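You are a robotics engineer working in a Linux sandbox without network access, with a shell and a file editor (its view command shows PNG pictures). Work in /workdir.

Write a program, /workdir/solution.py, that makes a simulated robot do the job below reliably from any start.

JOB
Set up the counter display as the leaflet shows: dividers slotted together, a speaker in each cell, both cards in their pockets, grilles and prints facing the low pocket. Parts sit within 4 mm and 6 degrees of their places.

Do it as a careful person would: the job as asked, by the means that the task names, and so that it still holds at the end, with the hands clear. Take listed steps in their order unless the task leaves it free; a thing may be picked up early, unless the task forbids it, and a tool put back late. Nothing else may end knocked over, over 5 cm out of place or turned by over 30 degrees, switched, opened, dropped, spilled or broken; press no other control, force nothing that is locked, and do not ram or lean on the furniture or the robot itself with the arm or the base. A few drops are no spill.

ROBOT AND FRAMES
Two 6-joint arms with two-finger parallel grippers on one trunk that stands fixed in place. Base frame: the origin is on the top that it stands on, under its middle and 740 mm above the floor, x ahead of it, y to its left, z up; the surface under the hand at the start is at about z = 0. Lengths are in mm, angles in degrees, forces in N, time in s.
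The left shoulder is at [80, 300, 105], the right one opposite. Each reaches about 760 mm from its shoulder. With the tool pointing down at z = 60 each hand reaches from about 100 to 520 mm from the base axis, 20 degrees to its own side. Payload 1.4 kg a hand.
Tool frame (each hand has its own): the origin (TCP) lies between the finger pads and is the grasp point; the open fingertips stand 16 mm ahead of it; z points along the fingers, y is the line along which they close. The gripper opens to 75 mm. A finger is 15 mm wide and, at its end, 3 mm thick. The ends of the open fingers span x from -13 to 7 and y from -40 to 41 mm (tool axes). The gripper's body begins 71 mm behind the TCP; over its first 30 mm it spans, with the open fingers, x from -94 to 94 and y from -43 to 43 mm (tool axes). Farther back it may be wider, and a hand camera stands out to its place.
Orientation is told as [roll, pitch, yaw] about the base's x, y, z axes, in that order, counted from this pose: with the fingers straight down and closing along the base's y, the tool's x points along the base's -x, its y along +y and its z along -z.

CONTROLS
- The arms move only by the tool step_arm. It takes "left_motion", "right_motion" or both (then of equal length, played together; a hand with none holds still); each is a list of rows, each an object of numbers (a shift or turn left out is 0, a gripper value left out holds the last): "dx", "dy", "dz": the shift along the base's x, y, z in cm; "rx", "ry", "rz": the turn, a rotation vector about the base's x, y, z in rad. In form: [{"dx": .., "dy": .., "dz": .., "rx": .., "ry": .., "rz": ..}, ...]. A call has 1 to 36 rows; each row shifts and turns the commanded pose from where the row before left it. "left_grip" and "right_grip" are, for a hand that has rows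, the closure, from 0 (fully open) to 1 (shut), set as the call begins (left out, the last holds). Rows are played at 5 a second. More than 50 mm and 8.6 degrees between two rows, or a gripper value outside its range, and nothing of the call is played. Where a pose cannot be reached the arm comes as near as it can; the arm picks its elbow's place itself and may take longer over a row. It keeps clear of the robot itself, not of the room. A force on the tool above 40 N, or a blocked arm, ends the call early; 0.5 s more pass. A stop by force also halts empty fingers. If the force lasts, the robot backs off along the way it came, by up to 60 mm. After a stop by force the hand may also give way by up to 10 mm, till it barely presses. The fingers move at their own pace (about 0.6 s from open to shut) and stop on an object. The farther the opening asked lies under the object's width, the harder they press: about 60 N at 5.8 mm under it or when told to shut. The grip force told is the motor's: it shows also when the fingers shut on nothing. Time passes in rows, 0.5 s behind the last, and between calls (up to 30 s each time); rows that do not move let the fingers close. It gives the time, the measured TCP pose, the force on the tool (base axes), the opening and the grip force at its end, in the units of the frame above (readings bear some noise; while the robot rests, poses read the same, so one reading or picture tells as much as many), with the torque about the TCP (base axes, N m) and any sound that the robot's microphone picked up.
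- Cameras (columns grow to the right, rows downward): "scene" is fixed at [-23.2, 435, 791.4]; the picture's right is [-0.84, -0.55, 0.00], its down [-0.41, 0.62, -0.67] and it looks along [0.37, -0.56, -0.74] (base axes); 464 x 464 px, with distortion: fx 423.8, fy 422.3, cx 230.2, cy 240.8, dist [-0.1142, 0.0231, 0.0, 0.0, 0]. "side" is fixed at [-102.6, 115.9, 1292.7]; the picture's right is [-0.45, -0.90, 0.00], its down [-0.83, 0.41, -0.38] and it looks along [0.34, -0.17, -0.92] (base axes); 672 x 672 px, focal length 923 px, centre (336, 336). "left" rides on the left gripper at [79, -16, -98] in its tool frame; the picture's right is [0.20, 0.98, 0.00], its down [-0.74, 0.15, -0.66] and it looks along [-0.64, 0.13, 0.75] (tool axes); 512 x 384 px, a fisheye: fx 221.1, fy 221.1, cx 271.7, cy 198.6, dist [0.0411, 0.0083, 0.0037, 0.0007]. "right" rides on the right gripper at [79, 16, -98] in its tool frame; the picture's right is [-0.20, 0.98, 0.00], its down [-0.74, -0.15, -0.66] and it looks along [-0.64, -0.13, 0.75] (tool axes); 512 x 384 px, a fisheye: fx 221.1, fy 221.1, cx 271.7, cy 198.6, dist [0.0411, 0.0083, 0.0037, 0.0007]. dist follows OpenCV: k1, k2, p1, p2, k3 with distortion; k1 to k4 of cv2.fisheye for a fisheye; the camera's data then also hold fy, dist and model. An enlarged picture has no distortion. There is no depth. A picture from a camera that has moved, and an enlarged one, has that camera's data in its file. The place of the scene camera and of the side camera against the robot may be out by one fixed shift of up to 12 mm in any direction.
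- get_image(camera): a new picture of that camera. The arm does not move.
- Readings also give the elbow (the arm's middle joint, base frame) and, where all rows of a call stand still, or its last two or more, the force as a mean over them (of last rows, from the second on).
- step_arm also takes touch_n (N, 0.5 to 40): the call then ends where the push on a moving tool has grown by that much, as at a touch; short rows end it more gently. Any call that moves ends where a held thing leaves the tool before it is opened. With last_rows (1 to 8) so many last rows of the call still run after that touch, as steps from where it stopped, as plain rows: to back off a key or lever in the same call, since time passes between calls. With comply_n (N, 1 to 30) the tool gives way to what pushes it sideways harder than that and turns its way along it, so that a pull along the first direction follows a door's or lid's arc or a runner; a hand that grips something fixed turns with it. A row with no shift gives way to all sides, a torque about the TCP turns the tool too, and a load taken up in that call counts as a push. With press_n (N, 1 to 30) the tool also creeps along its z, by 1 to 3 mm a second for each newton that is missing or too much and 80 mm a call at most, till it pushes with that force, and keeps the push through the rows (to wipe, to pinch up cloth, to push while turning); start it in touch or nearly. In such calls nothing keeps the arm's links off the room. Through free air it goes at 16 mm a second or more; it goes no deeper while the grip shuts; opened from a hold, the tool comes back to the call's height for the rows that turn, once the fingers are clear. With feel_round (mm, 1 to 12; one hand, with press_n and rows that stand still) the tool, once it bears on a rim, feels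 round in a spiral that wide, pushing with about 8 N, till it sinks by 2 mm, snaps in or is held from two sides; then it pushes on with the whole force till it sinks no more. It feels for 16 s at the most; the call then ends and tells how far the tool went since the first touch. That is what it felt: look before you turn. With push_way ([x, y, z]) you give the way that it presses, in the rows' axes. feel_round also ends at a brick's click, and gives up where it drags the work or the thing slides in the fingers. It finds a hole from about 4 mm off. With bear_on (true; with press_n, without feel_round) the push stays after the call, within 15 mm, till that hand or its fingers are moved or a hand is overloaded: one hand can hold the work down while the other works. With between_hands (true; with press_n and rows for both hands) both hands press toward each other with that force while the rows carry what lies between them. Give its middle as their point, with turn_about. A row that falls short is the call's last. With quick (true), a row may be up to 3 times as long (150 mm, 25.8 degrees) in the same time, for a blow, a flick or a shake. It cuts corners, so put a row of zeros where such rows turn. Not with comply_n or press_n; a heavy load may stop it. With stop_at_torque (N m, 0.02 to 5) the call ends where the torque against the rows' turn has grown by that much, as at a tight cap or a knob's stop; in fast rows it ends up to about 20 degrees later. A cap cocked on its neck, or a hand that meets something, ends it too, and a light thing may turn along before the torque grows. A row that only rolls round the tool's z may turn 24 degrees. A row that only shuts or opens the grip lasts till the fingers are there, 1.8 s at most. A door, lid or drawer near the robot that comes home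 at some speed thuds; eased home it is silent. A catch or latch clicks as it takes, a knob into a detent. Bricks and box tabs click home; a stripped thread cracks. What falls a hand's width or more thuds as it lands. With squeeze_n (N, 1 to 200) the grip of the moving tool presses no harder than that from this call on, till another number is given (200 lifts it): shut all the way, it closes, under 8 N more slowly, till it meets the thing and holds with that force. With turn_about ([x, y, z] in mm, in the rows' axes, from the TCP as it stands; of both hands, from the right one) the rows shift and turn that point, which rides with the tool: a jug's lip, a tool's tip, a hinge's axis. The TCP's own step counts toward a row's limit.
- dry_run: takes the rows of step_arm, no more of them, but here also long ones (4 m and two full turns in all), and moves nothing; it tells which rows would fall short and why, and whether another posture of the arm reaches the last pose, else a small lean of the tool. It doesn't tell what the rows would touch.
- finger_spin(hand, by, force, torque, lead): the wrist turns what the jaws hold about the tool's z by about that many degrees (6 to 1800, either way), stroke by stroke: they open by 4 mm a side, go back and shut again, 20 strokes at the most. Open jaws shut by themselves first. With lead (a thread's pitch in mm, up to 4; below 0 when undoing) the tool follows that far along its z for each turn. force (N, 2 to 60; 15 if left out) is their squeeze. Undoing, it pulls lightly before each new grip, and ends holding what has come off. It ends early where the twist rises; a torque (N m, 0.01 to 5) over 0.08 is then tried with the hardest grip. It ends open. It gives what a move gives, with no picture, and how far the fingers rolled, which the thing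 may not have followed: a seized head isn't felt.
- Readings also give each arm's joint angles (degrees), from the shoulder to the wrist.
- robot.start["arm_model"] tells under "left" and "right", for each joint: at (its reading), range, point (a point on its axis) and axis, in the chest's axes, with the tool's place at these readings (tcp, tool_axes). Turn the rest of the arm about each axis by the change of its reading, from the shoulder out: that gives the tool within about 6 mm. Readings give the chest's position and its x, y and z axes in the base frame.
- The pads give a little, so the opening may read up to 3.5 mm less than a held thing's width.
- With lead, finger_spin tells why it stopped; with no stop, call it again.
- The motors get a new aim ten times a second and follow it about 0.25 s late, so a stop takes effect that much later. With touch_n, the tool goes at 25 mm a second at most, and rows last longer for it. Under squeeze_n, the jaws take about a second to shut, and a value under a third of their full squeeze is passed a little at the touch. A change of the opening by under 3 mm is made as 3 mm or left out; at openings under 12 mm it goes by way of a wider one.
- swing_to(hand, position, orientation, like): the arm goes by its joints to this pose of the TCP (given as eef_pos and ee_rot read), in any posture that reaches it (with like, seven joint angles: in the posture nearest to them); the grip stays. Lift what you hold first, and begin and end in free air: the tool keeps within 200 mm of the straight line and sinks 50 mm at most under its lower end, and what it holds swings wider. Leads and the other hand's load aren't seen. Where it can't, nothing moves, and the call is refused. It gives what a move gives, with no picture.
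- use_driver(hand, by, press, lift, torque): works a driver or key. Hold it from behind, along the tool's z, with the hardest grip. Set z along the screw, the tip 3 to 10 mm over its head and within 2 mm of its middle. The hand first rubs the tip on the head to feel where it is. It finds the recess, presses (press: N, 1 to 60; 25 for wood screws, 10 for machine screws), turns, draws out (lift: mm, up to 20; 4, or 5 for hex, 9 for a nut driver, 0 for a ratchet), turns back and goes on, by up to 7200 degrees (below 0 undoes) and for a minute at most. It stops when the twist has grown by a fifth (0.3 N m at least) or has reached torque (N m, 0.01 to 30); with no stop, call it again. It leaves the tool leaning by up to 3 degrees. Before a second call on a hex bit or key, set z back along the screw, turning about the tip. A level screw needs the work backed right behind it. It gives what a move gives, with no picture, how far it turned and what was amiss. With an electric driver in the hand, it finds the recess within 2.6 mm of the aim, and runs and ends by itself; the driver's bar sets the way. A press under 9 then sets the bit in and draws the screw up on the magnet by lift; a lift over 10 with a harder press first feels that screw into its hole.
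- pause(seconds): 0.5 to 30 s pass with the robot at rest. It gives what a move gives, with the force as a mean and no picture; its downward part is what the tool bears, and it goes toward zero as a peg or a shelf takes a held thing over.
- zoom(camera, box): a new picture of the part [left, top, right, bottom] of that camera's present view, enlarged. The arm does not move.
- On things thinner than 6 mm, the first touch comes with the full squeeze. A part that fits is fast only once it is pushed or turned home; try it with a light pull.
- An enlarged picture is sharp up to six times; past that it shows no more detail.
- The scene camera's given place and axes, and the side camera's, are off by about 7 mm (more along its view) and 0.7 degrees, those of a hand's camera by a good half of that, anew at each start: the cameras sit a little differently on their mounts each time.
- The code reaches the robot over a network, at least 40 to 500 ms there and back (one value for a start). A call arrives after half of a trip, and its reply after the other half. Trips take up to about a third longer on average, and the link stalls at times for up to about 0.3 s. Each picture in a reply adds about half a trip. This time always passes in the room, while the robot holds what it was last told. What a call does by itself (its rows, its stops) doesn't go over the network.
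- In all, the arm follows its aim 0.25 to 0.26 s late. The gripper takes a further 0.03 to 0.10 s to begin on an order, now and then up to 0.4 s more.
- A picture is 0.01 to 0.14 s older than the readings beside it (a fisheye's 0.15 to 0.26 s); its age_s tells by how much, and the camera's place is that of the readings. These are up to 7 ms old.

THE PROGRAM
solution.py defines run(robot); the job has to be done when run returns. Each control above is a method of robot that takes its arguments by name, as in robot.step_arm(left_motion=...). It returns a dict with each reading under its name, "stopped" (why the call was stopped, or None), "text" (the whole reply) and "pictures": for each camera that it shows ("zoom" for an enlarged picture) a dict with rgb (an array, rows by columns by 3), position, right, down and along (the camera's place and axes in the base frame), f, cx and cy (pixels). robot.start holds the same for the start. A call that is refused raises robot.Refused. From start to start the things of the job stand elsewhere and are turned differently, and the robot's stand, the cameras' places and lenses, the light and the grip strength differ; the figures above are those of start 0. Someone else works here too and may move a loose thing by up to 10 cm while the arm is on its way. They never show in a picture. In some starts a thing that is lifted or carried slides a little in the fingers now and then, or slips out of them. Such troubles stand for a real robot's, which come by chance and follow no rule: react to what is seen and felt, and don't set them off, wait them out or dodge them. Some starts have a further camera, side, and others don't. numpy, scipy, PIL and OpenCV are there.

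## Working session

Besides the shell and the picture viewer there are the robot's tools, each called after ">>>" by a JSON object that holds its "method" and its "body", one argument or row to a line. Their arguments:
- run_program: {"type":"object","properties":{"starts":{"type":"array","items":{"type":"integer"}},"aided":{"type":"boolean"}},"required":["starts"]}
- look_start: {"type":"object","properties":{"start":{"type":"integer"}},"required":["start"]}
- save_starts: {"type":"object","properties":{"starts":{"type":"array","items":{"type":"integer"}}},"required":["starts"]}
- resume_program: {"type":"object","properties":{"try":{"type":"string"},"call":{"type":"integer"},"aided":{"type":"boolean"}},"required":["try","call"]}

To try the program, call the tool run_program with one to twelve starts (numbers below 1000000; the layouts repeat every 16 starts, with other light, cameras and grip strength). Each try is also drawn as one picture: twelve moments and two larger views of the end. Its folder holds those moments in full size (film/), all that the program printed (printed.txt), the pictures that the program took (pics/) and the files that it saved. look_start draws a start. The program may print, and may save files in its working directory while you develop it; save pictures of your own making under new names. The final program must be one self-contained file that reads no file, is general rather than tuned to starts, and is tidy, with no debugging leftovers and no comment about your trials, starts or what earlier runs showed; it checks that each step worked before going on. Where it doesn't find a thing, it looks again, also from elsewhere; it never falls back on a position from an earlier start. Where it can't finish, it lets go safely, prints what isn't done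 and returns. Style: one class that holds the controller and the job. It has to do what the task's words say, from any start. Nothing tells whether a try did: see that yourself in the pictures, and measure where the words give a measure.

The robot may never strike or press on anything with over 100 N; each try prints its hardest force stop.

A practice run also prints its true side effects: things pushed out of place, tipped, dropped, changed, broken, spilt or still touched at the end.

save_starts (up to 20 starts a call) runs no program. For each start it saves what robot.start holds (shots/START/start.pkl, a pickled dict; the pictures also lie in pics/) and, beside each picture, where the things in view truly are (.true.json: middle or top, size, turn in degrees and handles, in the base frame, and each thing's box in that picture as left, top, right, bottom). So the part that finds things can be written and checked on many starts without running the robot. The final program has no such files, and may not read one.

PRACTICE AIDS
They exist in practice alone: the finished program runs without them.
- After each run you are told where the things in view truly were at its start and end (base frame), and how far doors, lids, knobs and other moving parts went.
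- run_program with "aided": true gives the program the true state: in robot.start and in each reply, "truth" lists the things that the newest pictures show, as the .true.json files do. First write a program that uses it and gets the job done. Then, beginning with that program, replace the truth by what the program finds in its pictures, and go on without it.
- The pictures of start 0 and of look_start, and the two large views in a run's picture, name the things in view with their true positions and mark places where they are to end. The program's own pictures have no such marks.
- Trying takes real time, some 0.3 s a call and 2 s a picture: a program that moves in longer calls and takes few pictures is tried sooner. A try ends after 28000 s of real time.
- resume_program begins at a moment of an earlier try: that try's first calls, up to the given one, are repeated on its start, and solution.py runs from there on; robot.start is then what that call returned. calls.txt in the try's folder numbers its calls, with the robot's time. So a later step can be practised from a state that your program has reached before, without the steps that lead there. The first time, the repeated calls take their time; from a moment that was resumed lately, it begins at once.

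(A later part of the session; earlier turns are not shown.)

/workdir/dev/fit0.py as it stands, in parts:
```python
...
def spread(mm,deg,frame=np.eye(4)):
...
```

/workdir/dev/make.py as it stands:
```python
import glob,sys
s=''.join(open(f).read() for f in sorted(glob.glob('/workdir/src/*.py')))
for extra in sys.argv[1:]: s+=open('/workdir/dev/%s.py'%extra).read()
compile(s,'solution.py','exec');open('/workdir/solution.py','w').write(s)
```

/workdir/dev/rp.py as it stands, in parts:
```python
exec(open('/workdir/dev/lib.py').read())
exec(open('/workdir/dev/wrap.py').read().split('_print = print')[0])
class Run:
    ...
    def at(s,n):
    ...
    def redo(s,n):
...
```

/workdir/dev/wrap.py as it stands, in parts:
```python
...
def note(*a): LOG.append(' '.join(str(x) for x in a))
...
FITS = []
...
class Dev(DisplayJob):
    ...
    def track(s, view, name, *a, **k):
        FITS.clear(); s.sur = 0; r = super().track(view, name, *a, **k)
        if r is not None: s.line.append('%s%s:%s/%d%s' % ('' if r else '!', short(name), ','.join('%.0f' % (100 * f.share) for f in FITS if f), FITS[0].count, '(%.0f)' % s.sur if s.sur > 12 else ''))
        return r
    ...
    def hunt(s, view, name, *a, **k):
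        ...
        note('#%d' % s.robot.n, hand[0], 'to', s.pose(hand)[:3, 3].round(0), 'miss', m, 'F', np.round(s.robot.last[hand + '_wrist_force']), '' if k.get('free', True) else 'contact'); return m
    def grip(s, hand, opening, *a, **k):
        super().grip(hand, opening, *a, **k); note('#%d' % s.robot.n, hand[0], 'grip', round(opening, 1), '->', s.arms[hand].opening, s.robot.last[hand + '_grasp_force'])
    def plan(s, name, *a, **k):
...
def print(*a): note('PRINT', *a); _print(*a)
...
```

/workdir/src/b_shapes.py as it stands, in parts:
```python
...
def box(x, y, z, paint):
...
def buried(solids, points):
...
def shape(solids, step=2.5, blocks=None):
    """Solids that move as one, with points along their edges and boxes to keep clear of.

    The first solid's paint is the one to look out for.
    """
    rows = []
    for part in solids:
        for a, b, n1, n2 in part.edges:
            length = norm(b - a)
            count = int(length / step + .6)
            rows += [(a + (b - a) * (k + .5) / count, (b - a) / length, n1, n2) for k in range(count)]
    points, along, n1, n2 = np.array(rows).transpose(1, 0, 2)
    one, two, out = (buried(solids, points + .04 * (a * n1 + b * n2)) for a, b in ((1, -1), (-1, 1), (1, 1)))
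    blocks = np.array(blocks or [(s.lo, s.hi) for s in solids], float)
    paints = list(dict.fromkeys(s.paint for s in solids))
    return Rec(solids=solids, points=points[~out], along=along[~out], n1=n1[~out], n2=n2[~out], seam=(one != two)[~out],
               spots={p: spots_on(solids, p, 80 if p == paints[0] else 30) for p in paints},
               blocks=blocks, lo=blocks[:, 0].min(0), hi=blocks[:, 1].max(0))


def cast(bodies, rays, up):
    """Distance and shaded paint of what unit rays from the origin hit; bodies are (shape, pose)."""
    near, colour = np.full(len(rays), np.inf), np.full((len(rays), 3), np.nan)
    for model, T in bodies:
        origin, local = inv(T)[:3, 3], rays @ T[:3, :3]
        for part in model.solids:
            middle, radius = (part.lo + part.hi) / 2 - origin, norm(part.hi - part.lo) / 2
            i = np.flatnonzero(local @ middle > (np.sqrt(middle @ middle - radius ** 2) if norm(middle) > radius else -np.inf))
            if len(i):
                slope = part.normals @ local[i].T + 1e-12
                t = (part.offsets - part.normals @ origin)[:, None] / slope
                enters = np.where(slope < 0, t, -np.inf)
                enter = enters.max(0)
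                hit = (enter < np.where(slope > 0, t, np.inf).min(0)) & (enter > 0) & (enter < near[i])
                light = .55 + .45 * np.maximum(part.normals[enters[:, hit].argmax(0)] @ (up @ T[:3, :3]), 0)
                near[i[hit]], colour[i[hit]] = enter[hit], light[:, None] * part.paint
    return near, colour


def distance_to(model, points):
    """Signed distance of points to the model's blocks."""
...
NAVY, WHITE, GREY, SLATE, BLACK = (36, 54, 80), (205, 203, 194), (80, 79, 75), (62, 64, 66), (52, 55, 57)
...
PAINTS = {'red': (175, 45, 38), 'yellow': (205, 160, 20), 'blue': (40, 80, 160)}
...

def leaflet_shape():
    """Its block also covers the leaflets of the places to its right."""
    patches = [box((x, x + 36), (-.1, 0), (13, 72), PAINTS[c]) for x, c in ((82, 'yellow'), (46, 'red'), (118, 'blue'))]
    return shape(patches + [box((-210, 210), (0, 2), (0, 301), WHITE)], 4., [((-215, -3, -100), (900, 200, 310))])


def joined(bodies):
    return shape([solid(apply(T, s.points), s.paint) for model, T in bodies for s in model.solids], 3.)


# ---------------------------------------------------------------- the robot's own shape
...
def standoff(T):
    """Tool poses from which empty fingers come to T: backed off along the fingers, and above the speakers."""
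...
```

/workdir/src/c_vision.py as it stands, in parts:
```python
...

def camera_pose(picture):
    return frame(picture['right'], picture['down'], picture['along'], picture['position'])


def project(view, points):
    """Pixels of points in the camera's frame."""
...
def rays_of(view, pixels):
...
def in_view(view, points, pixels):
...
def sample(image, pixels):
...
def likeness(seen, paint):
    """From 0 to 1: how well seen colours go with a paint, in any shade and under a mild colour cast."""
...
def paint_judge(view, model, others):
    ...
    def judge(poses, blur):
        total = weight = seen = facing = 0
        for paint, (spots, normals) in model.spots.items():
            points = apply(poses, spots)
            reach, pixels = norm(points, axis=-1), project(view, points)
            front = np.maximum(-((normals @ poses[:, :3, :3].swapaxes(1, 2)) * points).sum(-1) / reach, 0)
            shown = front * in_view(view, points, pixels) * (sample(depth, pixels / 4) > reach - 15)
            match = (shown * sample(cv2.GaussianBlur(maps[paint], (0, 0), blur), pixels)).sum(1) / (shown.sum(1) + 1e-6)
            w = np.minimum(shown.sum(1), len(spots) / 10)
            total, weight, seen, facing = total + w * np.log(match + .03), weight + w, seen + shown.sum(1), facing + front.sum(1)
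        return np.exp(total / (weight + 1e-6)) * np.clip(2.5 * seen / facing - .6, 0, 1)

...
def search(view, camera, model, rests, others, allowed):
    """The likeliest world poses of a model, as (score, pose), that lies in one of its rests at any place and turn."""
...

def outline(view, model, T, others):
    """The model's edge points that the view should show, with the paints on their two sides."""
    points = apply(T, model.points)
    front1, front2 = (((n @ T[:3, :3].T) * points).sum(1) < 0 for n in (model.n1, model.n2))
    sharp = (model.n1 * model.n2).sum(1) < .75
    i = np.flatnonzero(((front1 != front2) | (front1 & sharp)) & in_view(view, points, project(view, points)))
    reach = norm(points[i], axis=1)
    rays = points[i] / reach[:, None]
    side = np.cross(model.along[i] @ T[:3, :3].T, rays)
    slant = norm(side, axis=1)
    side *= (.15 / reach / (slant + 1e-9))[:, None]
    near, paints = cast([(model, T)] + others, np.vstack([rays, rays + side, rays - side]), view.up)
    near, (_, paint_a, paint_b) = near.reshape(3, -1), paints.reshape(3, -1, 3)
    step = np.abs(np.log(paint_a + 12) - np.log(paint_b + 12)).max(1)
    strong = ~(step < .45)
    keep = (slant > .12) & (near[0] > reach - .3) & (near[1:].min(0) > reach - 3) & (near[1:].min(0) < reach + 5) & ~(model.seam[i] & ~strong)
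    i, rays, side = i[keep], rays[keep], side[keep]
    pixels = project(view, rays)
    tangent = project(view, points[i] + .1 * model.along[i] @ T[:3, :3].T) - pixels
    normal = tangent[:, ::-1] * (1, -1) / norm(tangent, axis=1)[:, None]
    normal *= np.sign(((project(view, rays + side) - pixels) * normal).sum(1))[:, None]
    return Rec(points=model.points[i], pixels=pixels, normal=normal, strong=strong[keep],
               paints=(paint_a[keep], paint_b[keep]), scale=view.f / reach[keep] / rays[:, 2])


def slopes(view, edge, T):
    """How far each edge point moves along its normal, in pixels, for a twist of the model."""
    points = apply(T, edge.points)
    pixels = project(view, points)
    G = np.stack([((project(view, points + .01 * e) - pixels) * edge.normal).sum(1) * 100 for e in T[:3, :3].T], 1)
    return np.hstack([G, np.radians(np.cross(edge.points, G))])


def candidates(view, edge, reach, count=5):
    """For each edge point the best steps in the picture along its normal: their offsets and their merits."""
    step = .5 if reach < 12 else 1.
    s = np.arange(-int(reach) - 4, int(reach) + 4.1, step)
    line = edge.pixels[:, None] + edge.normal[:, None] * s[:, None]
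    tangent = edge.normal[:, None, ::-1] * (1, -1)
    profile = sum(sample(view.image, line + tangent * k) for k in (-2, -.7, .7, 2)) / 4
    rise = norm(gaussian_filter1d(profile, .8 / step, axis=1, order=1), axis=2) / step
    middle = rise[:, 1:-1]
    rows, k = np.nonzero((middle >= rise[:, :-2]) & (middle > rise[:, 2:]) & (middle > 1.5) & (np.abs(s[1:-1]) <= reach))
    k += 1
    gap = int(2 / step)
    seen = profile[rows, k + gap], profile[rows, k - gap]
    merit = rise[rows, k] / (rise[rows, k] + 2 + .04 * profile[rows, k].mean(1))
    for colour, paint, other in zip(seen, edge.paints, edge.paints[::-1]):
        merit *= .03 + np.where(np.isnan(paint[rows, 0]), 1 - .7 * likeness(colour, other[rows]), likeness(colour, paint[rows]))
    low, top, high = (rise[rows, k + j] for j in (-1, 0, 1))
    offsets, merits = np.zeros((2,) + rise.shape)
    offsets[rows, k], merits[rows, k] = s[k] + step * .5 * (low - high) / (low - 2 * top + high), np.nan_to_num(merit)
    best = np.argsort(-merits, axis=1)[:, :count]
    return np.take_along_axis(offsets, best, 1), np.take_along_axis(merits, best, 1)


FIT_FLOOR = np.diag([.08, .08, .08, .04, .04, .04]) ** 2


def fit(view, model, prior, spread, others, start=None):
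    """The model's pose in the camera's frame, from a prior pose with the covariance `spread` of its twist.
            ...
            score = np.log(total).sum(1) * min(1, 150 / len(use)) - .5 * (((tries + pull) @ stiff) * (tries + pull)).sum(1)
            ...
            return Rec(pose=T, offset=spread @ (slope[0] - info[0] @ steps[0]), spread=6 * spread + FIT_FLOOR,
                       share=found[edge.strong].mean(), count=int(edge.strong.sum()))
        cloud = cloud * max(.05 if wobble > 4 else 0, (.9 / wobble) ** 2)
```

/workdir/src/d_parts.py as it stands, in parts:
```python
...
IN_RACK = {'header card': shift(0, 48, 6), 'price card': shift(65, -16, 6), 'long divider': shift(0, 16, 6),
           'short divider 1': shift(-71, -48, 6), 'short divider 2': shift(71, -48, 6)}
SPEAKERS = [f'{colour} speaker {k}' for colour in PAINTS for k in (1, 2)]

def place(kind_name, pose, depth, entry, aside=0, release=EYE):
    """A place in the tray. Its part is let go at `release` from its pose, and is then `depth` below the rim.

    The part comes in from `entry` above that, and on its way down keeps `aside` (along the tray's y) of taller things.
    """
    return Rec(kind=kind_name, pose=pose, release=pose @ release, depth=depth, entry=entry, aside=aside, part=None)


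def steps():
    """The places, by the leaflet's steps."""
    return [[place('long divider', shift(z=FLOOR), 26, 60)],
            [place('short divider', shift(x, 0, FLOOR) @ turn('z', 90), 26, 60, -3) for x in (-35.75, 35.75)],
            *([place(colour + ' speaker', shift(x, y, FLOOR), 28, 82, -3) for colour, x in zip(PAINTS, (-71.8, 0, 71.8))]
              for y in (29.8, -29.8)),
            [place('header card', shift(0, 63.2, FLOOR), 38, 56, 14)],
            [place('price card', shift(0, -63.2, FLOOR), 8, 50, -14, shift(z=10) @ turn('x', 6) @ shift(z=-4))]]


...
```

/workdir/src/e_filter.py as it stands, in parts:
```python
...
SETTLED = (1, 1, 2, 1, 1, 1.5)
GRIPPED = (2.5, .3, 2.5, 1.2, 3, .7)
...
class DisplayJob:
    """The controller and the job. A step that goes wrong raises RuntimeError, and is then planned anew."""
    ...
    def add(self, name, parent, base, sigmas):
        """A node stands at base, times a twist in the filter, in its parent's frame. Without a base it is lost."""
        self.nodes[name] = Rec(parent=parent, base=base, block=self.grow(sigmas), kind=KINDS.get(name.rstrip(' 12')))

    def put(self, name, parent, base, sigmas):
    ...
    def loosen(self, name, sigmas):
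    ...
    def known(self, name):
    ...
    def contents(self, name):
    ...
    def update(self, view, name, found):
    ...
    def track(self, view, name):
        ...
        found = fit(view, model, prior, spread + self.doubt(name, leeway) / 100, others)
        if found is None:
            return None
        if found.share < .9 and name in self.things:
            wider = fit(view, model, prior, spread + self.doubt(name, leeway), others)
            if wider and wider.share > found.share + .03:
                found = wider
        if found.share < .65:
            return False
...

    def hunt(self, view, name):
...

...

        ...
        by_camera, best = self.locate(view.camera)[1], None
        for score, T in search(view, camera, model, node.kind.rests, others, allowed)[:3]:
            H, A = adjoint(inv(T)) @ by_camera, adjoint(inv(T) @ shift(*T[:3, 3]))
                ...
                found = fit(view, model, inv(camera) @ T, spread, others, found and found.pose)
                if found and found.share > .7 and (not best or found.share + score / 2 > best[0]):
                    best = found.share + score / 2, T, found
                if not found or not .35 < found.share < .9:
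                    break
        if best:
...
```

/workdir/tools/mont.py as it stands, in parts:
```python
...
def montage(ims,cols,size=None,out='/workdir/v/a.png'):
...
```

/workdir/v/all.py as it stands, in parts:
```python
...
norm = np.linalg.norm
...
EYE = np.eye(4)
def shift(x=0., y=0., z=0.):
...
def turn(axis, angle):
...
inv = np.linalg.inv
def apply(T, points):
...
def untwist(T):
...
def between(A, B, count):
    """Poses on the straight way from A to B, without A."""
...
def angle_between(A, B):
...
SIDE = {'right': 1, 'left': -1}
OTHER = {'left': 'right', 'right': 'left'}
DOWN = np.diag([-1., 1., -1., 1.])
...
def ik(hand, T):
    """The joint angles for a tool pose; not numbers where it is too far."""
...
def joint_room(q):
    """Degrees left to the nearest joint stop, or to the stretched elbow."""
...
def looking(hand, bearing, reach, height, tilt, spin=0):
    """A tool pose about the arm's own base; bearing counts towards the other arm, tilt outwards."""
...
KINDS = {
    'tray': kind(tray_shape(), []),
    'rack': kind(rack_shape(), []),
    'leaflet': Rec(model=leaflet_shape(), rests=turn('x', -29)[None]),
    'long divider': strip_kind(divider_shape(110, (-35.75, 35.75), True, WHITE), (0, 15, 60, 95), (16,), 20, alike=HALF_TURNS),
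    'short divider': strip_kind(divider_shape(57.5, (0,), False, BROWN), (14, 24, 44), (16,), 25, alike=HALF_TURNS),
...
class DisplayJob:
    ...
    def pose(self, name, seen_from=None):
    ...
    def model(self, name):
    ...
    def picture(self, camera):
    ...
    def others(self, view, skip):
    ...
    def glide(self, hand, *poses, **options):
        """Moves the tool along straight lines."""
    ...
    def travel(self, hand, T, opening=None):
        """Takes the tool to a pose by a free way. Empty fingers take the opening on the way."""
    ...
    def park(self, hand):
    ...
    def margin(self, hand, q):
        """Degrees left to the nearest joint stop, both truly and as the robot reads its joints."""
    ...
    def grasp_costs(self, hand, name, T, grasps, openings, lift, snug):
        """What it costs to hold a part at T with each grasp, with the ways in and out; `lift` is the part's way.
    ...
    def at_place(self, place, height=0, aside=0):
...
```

View /workdir/v/a.png

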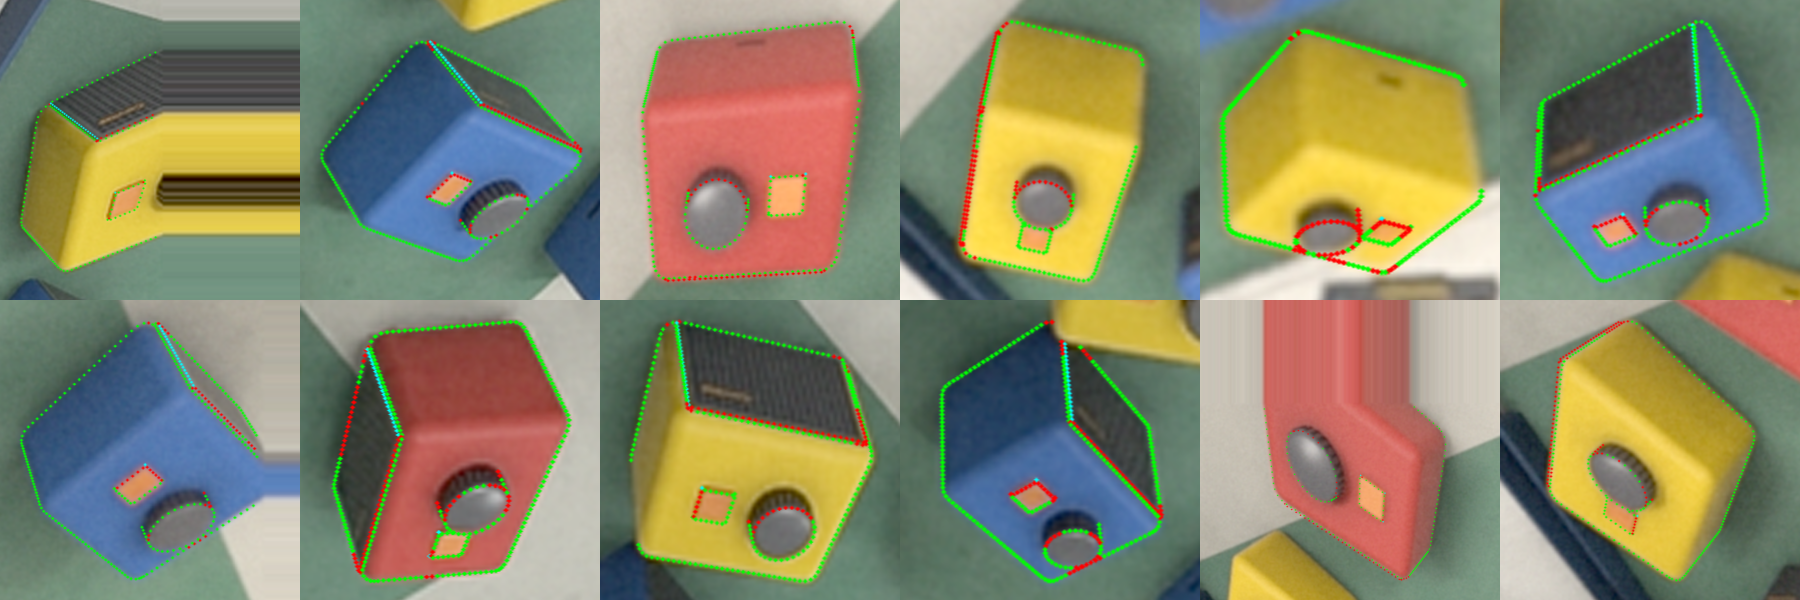

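```bash
cd /workdir; python3 - <<'E'
s=open('src/b_shapes.py').read()
old=s[s.index("    one, two, out = (buried"):s.index("               spots={p:")]
new='''    one, two = (buried(solids, points + .04 * (n1 - n2) * s) for s in (1, -1))
    i = ~(one & two)
    blocks = np.array(blocks or [(s.lo, s.hi) for s in solids], float)
    paints = list(dict.fromkeys(s.paint for s in solids))
    return Rec(solids=solids, points=points[i], along=along[i], n1=n1[i], n2=n2[i], seam=(one != two)[i],
'''
s=s.replace(old,new)
s=s.replace("light = .55 + .45 *","light = .52 + .48 *")
open('src/b_shapes.py','w').write(s)
s=open('src/c_vision.py').read()
old=s[s.index("def outline("):s.index("def slopes(")]
new='''def outline(view, model, T, others):
    """The model's edge points that the view should show, with the paints two pixels to either side."""
    points = apply(T, model.points)
    front1, front2 = (((n @ T[:3, :3].T) * points).sum(1) < 0 for n in (model.n1, model.n2))
    sharp = (model.n1 * model.n2).sum(1) < .75
    i = np.flatnonzero(((front1 != front2) | (front1 & sharp)) & in_view(view, points, project(view, points)))
    reach, pixels = norm(points[i], axis=1), project(view, points[i])
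    tangent = project(view, points[i] + model.along[i] @ T[:3, :3].T) - pixels
    length, scale = norm(tangent, axis=1), view.f / points[i, 2]
    normal = tangent[:, ::-1] * (1, -1) / (length[:, None] + 1e-9)
    steps = np.array([0 * scale, .12 * scale, -.12 * scale, 2 + 0 * scale, -2 + 0 * scale])[..., None]
    near, paints = cast([(model, T)] + others, rays_of(view, (pixels + steps * normal).reshape(-1, 2)), view.up)
    near, paints = near.reshape(5, -1), paints.reshape(5, -1, 3)
    filled = np.where(np.isnan(paints), BACKDROP, paints)
    step = norm(filled[1] - filled[2], axis=1)
    alone = step + 10 > 1.5 * np.maximum(norm(filled[1] - filled[3], axis=1), norm(filled[2] - filled[4], axis=1))
    strong = np.isnan(paints[1:3, :, 0]).any(0) | (step > 18 + .25 * norm(filled[1:3], axis=2).min(0))
    beside = near[1:3].min(0) - reach
    keep = (length > .12 * scale) & (near[0] > reach - .3) & (beside > -3) & (beside < 5) & alone & (strong | ~model.seam[i])
    return Rec(points=model.points[i[keep]], pixels=pixels[keep], normal=normal[keep], strong=strong[keep],
               paints=paints[3:, keep], scale=scale[keep])


def agreement(view, model, T, others):
    """From 0 to 1: how much of the model's worst paint the picture shows where it should."""
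    shares = []
    for spots, _ in model.spots.values():
        points = apply(T, spots)
        reach, pixels = norm(points, axis=1), project(view, points)
        near, paint = cast([(model, T)] + others, points / reach[:, None], view.up)
        shown = (near > reach - .5) & in_view(view, points, pixels)
        shares.append((np.sum(likeness(sample(view.image, pixels[None])[0], paint)[shown] > .1) + 3) / (shown.sum() + 3))
    return min(shares)


'''
s=s.replace(old,new)
s=s.replace("FIT_FLOOR = np.diag([.08, .08, .08, .04, .04, .04]) ** 2\n\n\n","")
s=s.replace("def camera_pose(","BACKDROP = (75, 105, 85)\nFIT_FLOOR = np.diag([.08, .08, .08, .04, .04, .04]) ** 2\n\n\ndef camera_pose(")
s=s.replace("2.5 * seen / facing - .6","2.5 * seen / (facing + 1e-6) - .6")
s=s.replace("share=found[edge.strong].mean(), count","share=found[edge.strong].mean(), paint=agreement(view, model, T, others), count")
open('src/c_vision.py','w').write(s)
s=open('dev/wrap.py').read()
s=s.replace("'%.0f' % (100 * f.share) for f in FITS if f","'%.0f.%.0f' % (100 * f.share, 9.99 * f.paint - .5) for f in FITS if f")
open('dev/wrap.py','w').write(s)
E
python3 dev/t2.py 2>&1 | grep  '^#\|Err'
```

```text
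#4 look right rigfin:98.9/140 +tra:97.9,61.8,61.8,60.8 +rac:96.7,68.4,68.4,68.4,57.6,96.7 hea:98.7/898 pri:98.9/293 lon:99.9/300 sho1:98.9/92 sho2:100.9/120 +red1:82.4,82.4,82.4 +yel1:97.8,21.6 +yel2:79.3,79.3,79.3 +blu1:93.7 7.1s
#7 look left leffin:96.9/113 tra:87.9,87.9/712 rac:67.8,75.8/192 hea:93.7/248 pri:88.5,90.5/105(25) lon:89.9,87.9/101(40) !sho1:48.9,60.9/25 red1:75.3,74.3/182 yel1:68.3,66.3/121 yel2:77.4,77.4/175 blu1:95.6/248 +red2:90.5 +blu2:94.7 2.7s
#10 look right rigfin:98.9/137 tra:89.9,88.9/796 rac:99.9/154 red1:91.6/307 red2:81.4,82.4/280 yel1:84.4,84.4/219 yel2:72.0,72.0/123 blu1:89.6,90.6/220 blu2:93.6/198 ?lea:21.-0,50.9,56.5,57.8,32.5 1.5s
#12 look left leffin:94.9/140 tra:91.9/397 rac:85.7,82.7/115 hea:91.7/170 pri:90.9/20 lon:72.9,72.9/109 red1:73.4,70.4/260 red2:86.5,85.5/184 yel1:83.3,82.3/195 yel2:82.5,82.5/198 blu1:96.6/251 blu2:95.7/222 1.3s
#4 look right rigfin:100.9/128 +red1:86.7,85.7,85.7 5.0s
#7 look left leffin:100.9/124 red1:88.6,88.6/278 +tra:90.9,70.7,70.7,70.7 +rac:92.8 hea:97.8/447 pri:99.8/161 lon:99.9/155 sho1:88.9,88.9/26 ?lea:57.7,35.6,35.6,43.0,42.0,45.0,40.9,33.7 +red2:90.6 ?yel1:56.7,60.3,61.1,61.1,64.2,62.2 ?yel2:56.7,60.3,61.1,61.1,64.2,62.2 6.5s
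#10 look right rigfin:95.9/137 tra:91.9/923 rac:81.9,81.9/440 hea:79.6,78.6/723 pri:79.7,96.7/139 lon:95.9/233 sho1:99.9/136 sho2:94.7/120 red1:87.5,86.5/214 red2:97.4/107 +yel1:78.5,77.5,78.5 +blu1:90.6,90.6 +blu2:92.3 4.3s
#12 look left leffin:96.9/140 tra:96.9/725 rac:88.9,89.9/343 hea:97.8/324 pri:99.8/178 lon:96.9/183 sho1:100.9/36 red1:91.6/267 red2:79.6,79.6/301 yel1:73.3,77.3/198 blu2:96.9/81 +yel2:86.4,86.4,86.4 2.3s
```

View /workdir/v/a.png

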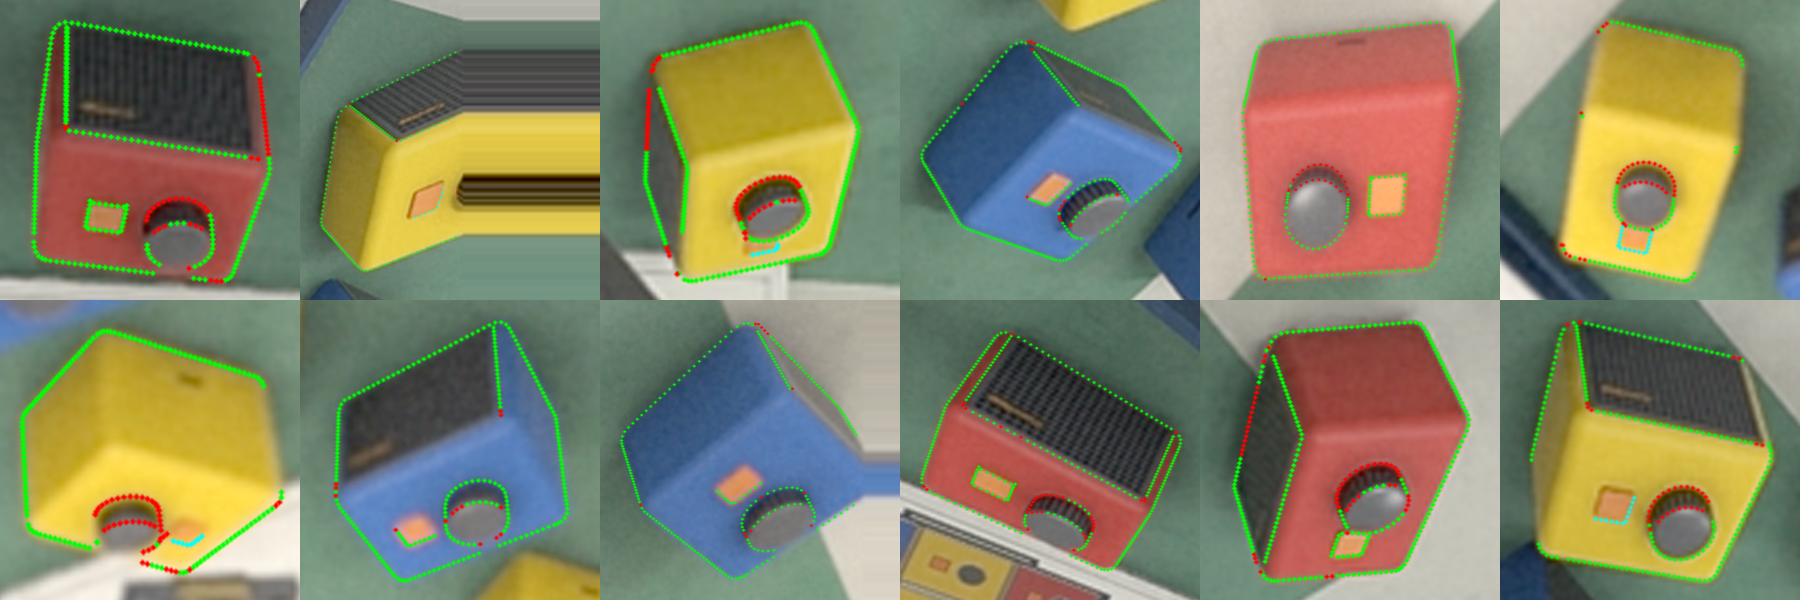

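```bash
cd /workdir; python3 - <<'E'
s=open('src/c_vision.py').read()
s=s.replace('''    for colour, paint, other in zip(seen, edge.paints, edge.paints[::-1]):
        merit *= .03 + np.where(np.isnan(paint[rows, 0]), 1 - .7 * likeness(colour, other[rows]), likeness(colour, paint[rows]))''',
'''    for colour, across, paint, other in zip(seen, seen[::-1], edge.paints[:, rows], edge.paints[::-1, rows]):
        match = np.maximum(likeness(colour, paint), likeness(colour, .8 * paint + .2 * across))
        merit *= .03 + np.where(np.isnan(match), 1 - .7 * likeness(colour, other), match)''')
s=s.replace('''    shares = []
    for spots''','''    shares, around = [], cv2.blur(view.image, (11, 11))
    for spots''')
s=s.replace('''        shares.append((np.sum(likeness(sample(view.image, pixels[None])[0], paint)[shown] > .1) + 3) / (shown.sum() + 3))''',
'''        seen, bleed = (sample(image, pixels[None])[0] for image in (view.image, around))
        shares.append((np.sum(likeness(seen, .8 * paint + .2 * bleed)[shown] > .12) + 3) / (shown.sum() + 3))''')
open('src/c_vision.py','w').write(s)
E
python3 dev/t2.py 2>&1 | grep  '^#\|Err' | cut -c1-300
cat > dev/t3.py <<'E'
exec(open('/workdir/dev/rp.py').read().split("if __name__")[0])
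for tag in ('011_start1','011_start3'):
    R=Run(tag);j=R.j
    for n in R.snap:
        cam,_=R.at(n);j.nodes['leaflet'].base=None;v=j.picture(cam);K=KINDS['leaflet']
        c=search(v,j.pose(v.camera),K.model,K.rests,j.others(v,[]),lambda P:(P[:,0,3]>330)&(P[:,0,3]<700)&(P[:,0,1]>.7))
        print(n,cam,[('%.2f'%s,T[:2,3].round(),round(np.degrees(np.arctan2(T[1,0],T[0,0])))) for s,T in c[:2]])
E
python3 dev/t3.py | sed 's/array//g'
```

```text
#4 look right rigfin:98.9/140 +tra:98.9,61.8,61.8,60.8 +rac:96.8,70.4,70.4,70.4 hea:99.8/891 pri:99.9/293 lon:99.9/300 sho1:98.9/92 sho2:100.9/120 +red1:88.6,88.6,88.6 +yel1:98.9,98.9 +yel2:88.4,88.4,88.4 +blu1:95.7 ?blu2:44.3,50.3,37.3,18.4,59.3,36.1,55.1 7.0s
#7 look left leffin:97.9/113 tra:87.9,87.9/712 rac:71.8,76.8/192 hea:98.7/248 pri:91.7/105(27) lon:93.9/102(41) sho1:48.9,80.9/25(12) red1:89.5,91.5/185 yel1:89.4,89.4/122 yel2:91.6/175 blu1:96.8/247 +red2:96.7 +blu2:95.8 2.6s
#10 look right rigfin:98.9/137 tra:90.9/798 rac:99.9/154 red1:96.7/307 red2:88.6,88.6/283 yel1:94.5/219 yel2:88.4,88.4/123 blu1:93.7/219 blu2:95.7/198 ?lea:54.1,53.0,39.0,48.7,35.8,53.9,61.6,56.8 1.4s
#12 look left leffin:94.9/140 tra:92.9/397 rac:88.9,86.9/118 hea:93.8/170 pri:100.9/20 lon:73.9,77.9/109 red1:84.4,83.4/260 red2:95.7/184 yel1:95.6/195 yel2:93.6/196 blu1:97.8/251 blu2:96.8/222 1.1s
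#4 look right rigfin:100.9/128 +red1:95.7 5.7s
#7 look left leffin:100.9/124 red1:95.7/277 +tra:91.9,74.9,74.9,73.9 +rac:94.8 hea:98.8/446 pri:99.8/161 lon:99.9/155 sho1:88.9,88.9/26 ?lea:46.-0,48.-0,42.-0,47.0,46.0,39.-0,59.9,54.8,51.9 +red2:97.8 +yel1:58.7,62.7,57.7,66.1,65.1,72.2 +yel2:86.1,85.2,81.1,42.3,52.4,49.4,64.7,62.8,51.6 6.5s
#10 look right rigfin:96.9/138 tra:92.9/923 rac:84.9,84.9/446 hea:96.8/723 pri:86.9,97.7/139 lon:97.9/233 sho1:99.9/135 sho2:100.8/120 red1:94.5/214 red2:97.7/108 !yel1:31.0,44.1/113 +yel1:92.5 !yel2:12.0,37.0/200 ?yel2:47.4,45.1,47.1,38.5,32.3,58.6,58.6,58.6 +blu1:94.6 +blu2:91.3 4.0s
#12 look left leffin:85.9/137 tra:96.9/724 rac:90.9/343 hea:98.8/324 pri:99.8/178 lon:96.9/183 sho1:100.9/36 red1:96.7/267 red2:83.7,83.7/301 yel1:81.5,86.5/199 yel2:41.3,67.2/121(23) blu2:99.9/82 1.6s
4 right [('0.51', ([ 585., -127.]), -98), ('0.51', ([ 553., -133.]), -83)]
7 left [('0.38', ([ 621., -178.]), -102), ('0.37', ([ 579., -180.]), -83)]
10 right [('0.54', ([ 562., -132.]), -100), ('0.52', ([ 502., -149.]), -69)]
12 left [('0.44', ([ 527., -146.]), -89)]
14 right [('0.51', ([ 552., -133.]), -100)]
16 left [('0.25', ([703., -38.]), -55)]
19 right []
22 left [('0.43', ([ 559., -163.]), -90)]
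23 scene [('0.41', ([ 545., -143.]), -89)]
24 side [('0.49', ([ 549., -137.]), -92)]
26 right [('0.54', ([ 565., -140.]), -101), ('0.53', ([ 509., -154.]), -70)]
29 left [('0.40', ([ 543., -153.]), -89)]
4 right [('0.48', ([537.,  36.]), -104)]
7 left [('0.44', ([545., -13.]), -56), ('0.41', ([571., -27.]), -51)]
10 right [('0.53', ([563.,  50.]), -97)]
12 left [('0.47', ([542.,  81.]), -91), ('0.45', ([511.,  75.]), -77)]
```

```bash
cd /workdir; cat > dev/t3.py <<'E'
exec(open('/workdir/dev/rp.py').read().split("if __name__")[0])
R=Run('011_start1');j=R.j;ims=[]
for n in (4,10,14,26):
    cam,_=R.at(n);R.redo(n);j.nodes['leaflet'].base=None;v=j.picture(cam)
    T=inv(j.pose(v.camera))@shift(630,-130,0)@turn('z',-90)@shift(0,-96.5,0)@turn('x',-29)
    g=np.stack(np.meshgrid(np.linspace(-230,230,921),[0],np.linspace(100,-20,241),indexing='ij'),-1)[:,0].transpose(1,0,2)
    im=sample(v.image,project(v,apply(T,g.reshape(-1,3))).reshape(241,921,2)).astype(np.uint8)[:,:,::-1].copy()
    for x in (-210,46,82,118,154,210): cv2.line(im,((x+230)*2,0),((x+230)*2,240),(255,0,255))
    for z in (0,13,72): cv2.line(im,(0,(100-z)*2),(920,(100-z)*2),(255,0,255))
    ims.append(im)
montage(ims,2)
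E
python3 dev/t3.py
```

```text
(no output)
```

View /workdir/v/a.png

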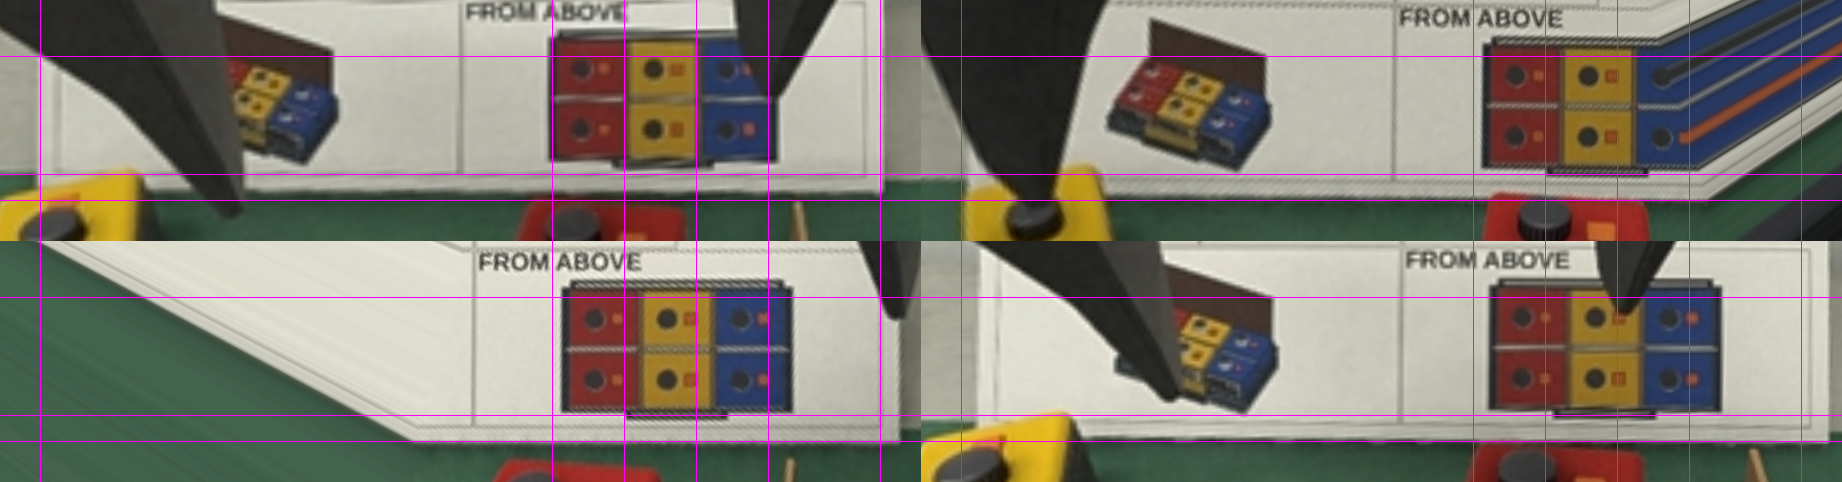

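```bash
cd /workdir; python3 - <<'E'
s=open('src/b_shapes.py').read()
old=s[s.index("def leaflet_shape"):s.index("def joined")]
new='''def leaflet_shape():
    """Only the edges of its foot stand out from the wall. Its block also covers the leaflets to its right."""
    patches = [box((x, x + 38), (-.1, 0), (15, 78), PAINTS[c]) for x, c in ((80, 'yellow'), (42, 'red'), (118, 'blue'))]
    model = shape(patches + [box((-210, 210), (0, .5), (0, 301), WHITE)], 4., [((-215, -3, -100), (900, 200, 310))])
    low = (model.points[:, 2] < 1) | (model.points[:, 1] < -.05)
    vars(model).update({key: getattr(model, key)[low] for key in ('points', 'along', 'n1', 'n2', 'seam')})
    return model


'''
s=s.replace(old,new)
open('src/b_shapes.py','w').write(s)
s=open('src/d_parts.py').read()
s=s.replace("def place(kind_name, pose, depth, entry, aside=0, release=EYE):","def place(kind_name, pose, depth, entry, aside, gape, release=EYE):")
s=s.replace('''(along the tray's y) of taller things.
''','''(along the tray's y) of taller things.
    To let go, the fingers open by `gape`.
''').replace("aside=aside, part=None","aside=aside, gape=gape, part=None")
s=s.replace("26, 60)],","26, 60, 0, 15)],").replace("26, 60, -3)","26, 60, -3, 15)").replace("28, 82, -3)","28, 82, -3, 4)").replace("38, 56, 14)","38, 56, 14, 15)").replace("8, 50, -14, shift","8, 50, -14, 4.5, shift")
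open('src/d_parts.py','w').write(s)
s=open('src/e_filter.py').read()
s=s.replace('''        if found is None:
            return None
        if found.share < .9''','''        if found is None:
            return None
        if parent is None and np.trace(spread[:3, :3]) > 7 ** 2:
            return False
        if found.share < .9''')
s=s.replace("if found.share < .65:","if found.share < .72 or found.paint < .25:")
s=s.replace("search(view, camera, model, node.kind.rests, others, allowed)[:3]","search(view, camera, model, node.kind.rests[:None if node.fallen else 1], others, allowed)[:3]")
s=s.replace("kind=KINDS.get(name.rstrip(' 12')))","kind=KINDS.get(name.rstrip(' 12')), fallen=False)")
s=s.replace('''                if found and found.share > .7 and (not best or found.share + score / 2 > best[0]):
                    best = found.share + score / 2, T, found
                if not found or not .35 < found.share < .9:
                    break''','''                if not found:
                    break
                merit = found.share + (found.paint + score) / 3
                if found.share > .78 and found.paint > .4 and found.count > 80 and (not best or merit > best[0]):
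                    best = merit, T, found
                if not .35 < found.share < .87:
                    break''')
open('src/e_filter.py','w').write(s)
E
cat > src/h_job.py <<'E'
    # ------------------------------------------------------------ looking

    def look(self, camera, names):
        """Checks things in a new picture and tells for each whether it is there, or None if the view can't show it.

        A thing of the table's that is not where it should be is searched for in the whole picture.
        """
        view, there = self.picture(camera), {}
        for name in names:
            parent = self.nodes[name].parent
            if name in ('tray', 'rack') and self.known(name):
                self.loosen(name, (.2, .2, 0, 0, 0, .1))
            if parent in SIDE and name in self.things:
                self.loosen(name, (.2, .03, .2, .05, .2, .05))
            there[name] = self.known(name) and there.get(parent) is not False and self.track(view, name)
            if there[name] is False and parent is None:
                there[name] = self.hunt(view, name)
        return there

    def near(self, point, distance):
        """The known things around a point, the holders before what they hold."""
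        return [name for name in self.things if name != 'leaflet' and self.known(name)
                and distance_to(self.model(name), apply(inv(self.pose(name)), point)) < distance]

    def confirm(self, hand, wanted, around=()):
        """Looks at the things that a step depends on; they have to be there, and about where they were."""
        before = [self.pose(name) for name in wanted]
        there = self.look(hand, sorted({*wanted, *around}, key=self.things.index))
        for name, T in zip(wanted, before):
            if not there[name]:
                self.doubted.add(name)
                raise RuntimeError(f'the {name} is not seen where it should be')
            if norm(self.pose(name)[:3, 3] - T[:3, 3]) > 15 or angle_between(self.pose(name), T) > 10:
                raise RuntimeError(f'the {name} has moved')

    def lost(self):
        return [name for name in self.things if self.nodes[name].base is None and name != 'leaflet']

    def viewpoints(self):
        for reach, height, spin in ((250, 235, 0), (300, 190, 30), (200, 200, -30)):
            for bearings in (((55, 20, -15), (60, 25, -10)), ((85,), (85,))):
                for hand, row in zip(SIDE, bearings):
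                    yield from ((hand, looking(hand, bearing, reach, height, 25, spin)) for bearing in row)
            yield from ((camera, None) for camera in self.fixed)

    def survey(self, at_least=0):
        """Looks from one place after another until all things are found."""
        for count, (camera, T) in enumerate(self.viewpoints()):
            if count >= at_least and not self.lost():
                break
            if camera in SIDE:
                if self.margin(camera, ik(camera, T)) < 1:
                    continue
                self.park(OTHER[camera])
                self.travel(camera, T, 75)
            fingers = [camera + ' fingers'] if camera in SIDE and at_least else []
            self.look(camera, fingers + sorted(self.things, key=lambda name: not self.known(name)))

    # ------------------------------------------------------------ handling

    def take(self, hand, name, k):
        """Closes the fingers on a part with its grasp number k."""
        arm, kind = self.arms[hand], self.nodes[name].kind
        G, width = kind.grasps[k], kind.widths[k]
        self.travel(hand, standoff(self.pose(name) @ G), min(width + 17, 75))
        self.confirm(hand, [name], self.near(self.pose(name)[:3, 3], 80))
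        T = self.pose(name) @ G
        self.glide(hand, between(standoff(T), T, 5)[0], between(standoff(T), T, 5)[2], speed=100)
        self.confirm(hand, [name])
        if norm(self.glide(hand, self.pose(name) @ G, speed=70)[:3]) > 6:
            raise RuntimeError(f'the {hand} hand met something on its way to the {name}')
        self.grip(hand, 0)
        if not width - 4.5 < arm.opening < width + 2:
            self.grip(hand, min(width + 17, 75))
            raise RuntimeError(f'the {hand} hand did not get the {name}')
        arm.load, arm.grasp = name, k
        self.put(name, hand, inv(G), GRIPPED)

    def let_go(self, hand, gape):
        """Opens the fingers and draws them back."""
        arm = self.arms[hand]
        self.grip(hand, self.nodes[arm.load].kind.widths[arm.grasp] + gape)
        arm.load = None
        self.glide(hand, standoff(self.pose(hand)), speed=80)

    def pick(self, move):
        lift = self.lift(move.name)
        self.park(OTHER[move.hand])
        self.take(move.hand, move.name, move.grasp)
        self.glide(move.hand, lift @ self.pose(move.hand), speed=80)
        self.confirm(move.hand, [move.name])

    def set_down(self, move):
        hand, name, T = move.hand, move.name, move.stop.pose
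        self.travel(hand, shift(z=75) @ T @ self.pose(hand, name))
        self.confirm(hand, [name], self.near(T[:3, 3], 120))
        self.glide(hand, shift(z=8) @ T @ self.pose(hand, name), speed=100)
        self.glide(hand, shift(z=-4) @ T @ self.pose(hand, name), speed=30, free=False)
        self.put(name, None, T, (3, 3, .3, .1, .1, 2))
        self.let_go(hand, 20)

    def pass_over(self, move):
        giver, taker, name = move.hand, move.stop.taker, move.name
        self.park(taker)
        self.travel(giver, move.stop.pose @ self.pose(giver, name))
        self.confirm(giver, [name])
        self.take(taker, name, move.stop.grasp)
        self.let_go(giver, 17)
        self.park(giver)
        self.confirm(taker, [name])

    def slide_header(self):
        """Draws the header card along its clips, since it leaves the gripper no room over the long divider."""
        name, kind, T = 'header card', KINDS['header card'], self.pose('header card')
        way = shift(-115 * np.sign(T[0, 0]))
        slide = shift(z=1.5) @ T @ way @ inv(T)
        costs = {hand: kind.costs / 5 + sum(self.grasp_costs(hand, name, A, kind.grasps, kind.widths + 17, B, False)
                                            for A, B in ((T, slide), (T @ way, EYE))) for hand in SIDE}
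        hand = min(SIDE, key=lambda side: costs[side].min())
        if np.isinf(costs[hand].min()):
            raise RuntimeError('there is no room to slide the header card')
        self.park(OTHER[hand])
        self.take(hand, name, costs[hand].argmin())
        self.glide(hand, shift(z=1.5) @ self.pose(name) @ way @ self.pose(hand, name), speed=50, free=False)
        self.put(name, 'rack', IN_RACK[name] @ way, (3, .3, .2, .3, .1, .2))
        self.let_go(hand, 17)

    def insert(self, move):
        hand, name, place = move.hand, move.name, move.place
        kind = self.nodes[name].kind
        around = [part for part in self.contents('tray') if part not in SPEAKERS or name not in SPEAKERS]

        def tool(height, aside=0):
            return self.at_place(place, height, aside) @ move.flip @ self.pose(hand, name)

        def feet():
            """How far the part's lower corners are from where they are to be let go."""
            return apply(inv(self.at_place(place)) @ self.pose(name) @ inv(move.flip), kind.feet) - kind.feet

        self.park(OTHER[hand])
        self.travel(hand, tool(place.entry, place.aside))
        self.confirm(hand, [name, 'tray'], around)
        self.glide(hand, tool(place.entry - 4, place.aside), tool(place.depth + 7, np.clip(place.aside, -3, 3)), tool(place.depth + 4), speed=70)
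        for attempt in range(12):
            self.confirm(hand, [name, 'tray'], around)
            self.report(feet())
            if feet()[:, 2].max() < place.depth - 2.5:
                break
            if feet()[:, 2].min() < place.depth + 1 or np.abs(feet()[:, :2]).max() > (1.5 if name in SPEAKERS else .7) and attempt % 3 < 2:
                self.glide(hand, tool(place.depth + 3), speed=30)
            else:
                self.glide(hand, tool(place.depth - 6), speed=20, free=False)
            self.report(feet())
        else:
            self.glide(hand, tool(place.entry, place.aside), speed=50)
            raise RuntimeError(f'the {name} does not go in')
        self.glide(hand, tool(-3), speed=30, free=False)
        self.confirm(hand, [name, 'tray'], around)
        self.report(feet())
        self.put(name, 'tray', place.pose @ move.flip, SETTLED)
        place.part = name
        self.let_go(hand, place.gape)
        self.confirm(hand, [name, 'tray'], around)
        self.report(untwist(inv(place.pose @ move.flip) @ self.pose(name, 'tray')))

    def report(self, a):
        pass

    # ------------------------------------------------------------ the job

    def advance(self, places):
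        """Makes the next move towards filling these places."""
        names = [arm.load for arm in self.arms.values() if arm.load] or [
            name for name in self.things if self.known(name) and self.nodes[name].parent != 'tray' and any(name.startswith(p.kind) for p in places)]
        moves = [move for move in (self.plan(name, places, 0) for name in names) if move and move.cost < 10]
        header = self.nodes['header card']
        if not moves and names == ['long divider'] and self.nodes[names[0]].parent == header.parent == 'rack' and abs(header.base[0, 3]) < 50:
            return self.slide_header()
        moves = moves or [move for move in (self.plan(name, places, 2) for name in names) if move]
        if not moves:
            raise RuntimeError(f'there is no way to bring in the {places[0].kind}')
        move = min(moves, key=lambda m: m.cost)
        (self.insert if move.place else self.pick if not move.stop else self.set_down if move.name in SPEAKERS else self.pass_over)(move)

    def build(self):
        self.doubted = set()
        for hand in SIDE:
            self.glide(hand, shift(-20, 0, 90) @ self.pose(hand) @ turn('y', -20))
        self.survey(5)
        for step in self.steps:
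            while places := [place for place in step if place.part is None]:
                self.advance(places)


def run(robot):
    DisplayJob(robot).build()
E
python3 - <<'E'
s=open('/workdir/dev/wrap.py').read()
s=s.replace("    def grip(s,","""    def report(s, a):
        note('   feet', *(('x %.1f' % a[:, 0].mean(), 'y %.1f %.1f' % (a[:2, 1].mean(), a[2:, 1].mean()), 'z', a[:, 2].round(1)) if a.ndim > 1 else ('final', a)))
    def grip(s,""")
open('/workdir/dev/wrap.py','w').write(s)
E
python3 dev/make.py wrap;  python3 dev/t2.py 2>&1 | grep  '^#\|Err' | grep -o '.lea[^ ]*\|Err.*'; python3 -c "
exec(open('/workdir/dev/lib.py').read())
for h in SIDE: print([joint_room(ik(h,looking(h,20,r,z,25,s))).round() for r,z,s in ((250, 235, 0), (300, 190, 30), (200, 200, -30),(220,240,0))], untwist(DOWN@turn('y',-20)@inv(DOWN)), ik(h,shift(-20,0,90)@shift(397,-296*SIDE[h],118)@DOWN@turn('y',-20)))"
```

```text
+lea:90.9,46.9,51.9,48.9,66.9,66.9,66.9
!lea:47.9/91
+lea:46.9,47.7,49.8,80.9,80.9,80.9
!lea:76.9/95
?lea:34.9,51.9,52.9,52.9,55.9,56.9,56.9
?lea:42.9,40.9,40.9,38.9,59.9,53.9,25.9
?lea:47.9,49.9,62.9,50.9,49.9,41.9,49.9,48.9,45.9
[np.float64(11.0), np.float64(24.0), np.float64(15.0), np.float64(8.0)] [  0.   0.   0.   0. -20.   0.] [ 0.76  3.72 81.47 74.82 90.26  0.71]
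[np.float64(11.0), np.float64(24.0), np.float64(15.0), np.float64(8.0)] [  0.   0.   0.   0. -20.   0.] [ 0.76  3.72 81.47 74.82 90.26  0.71]
```

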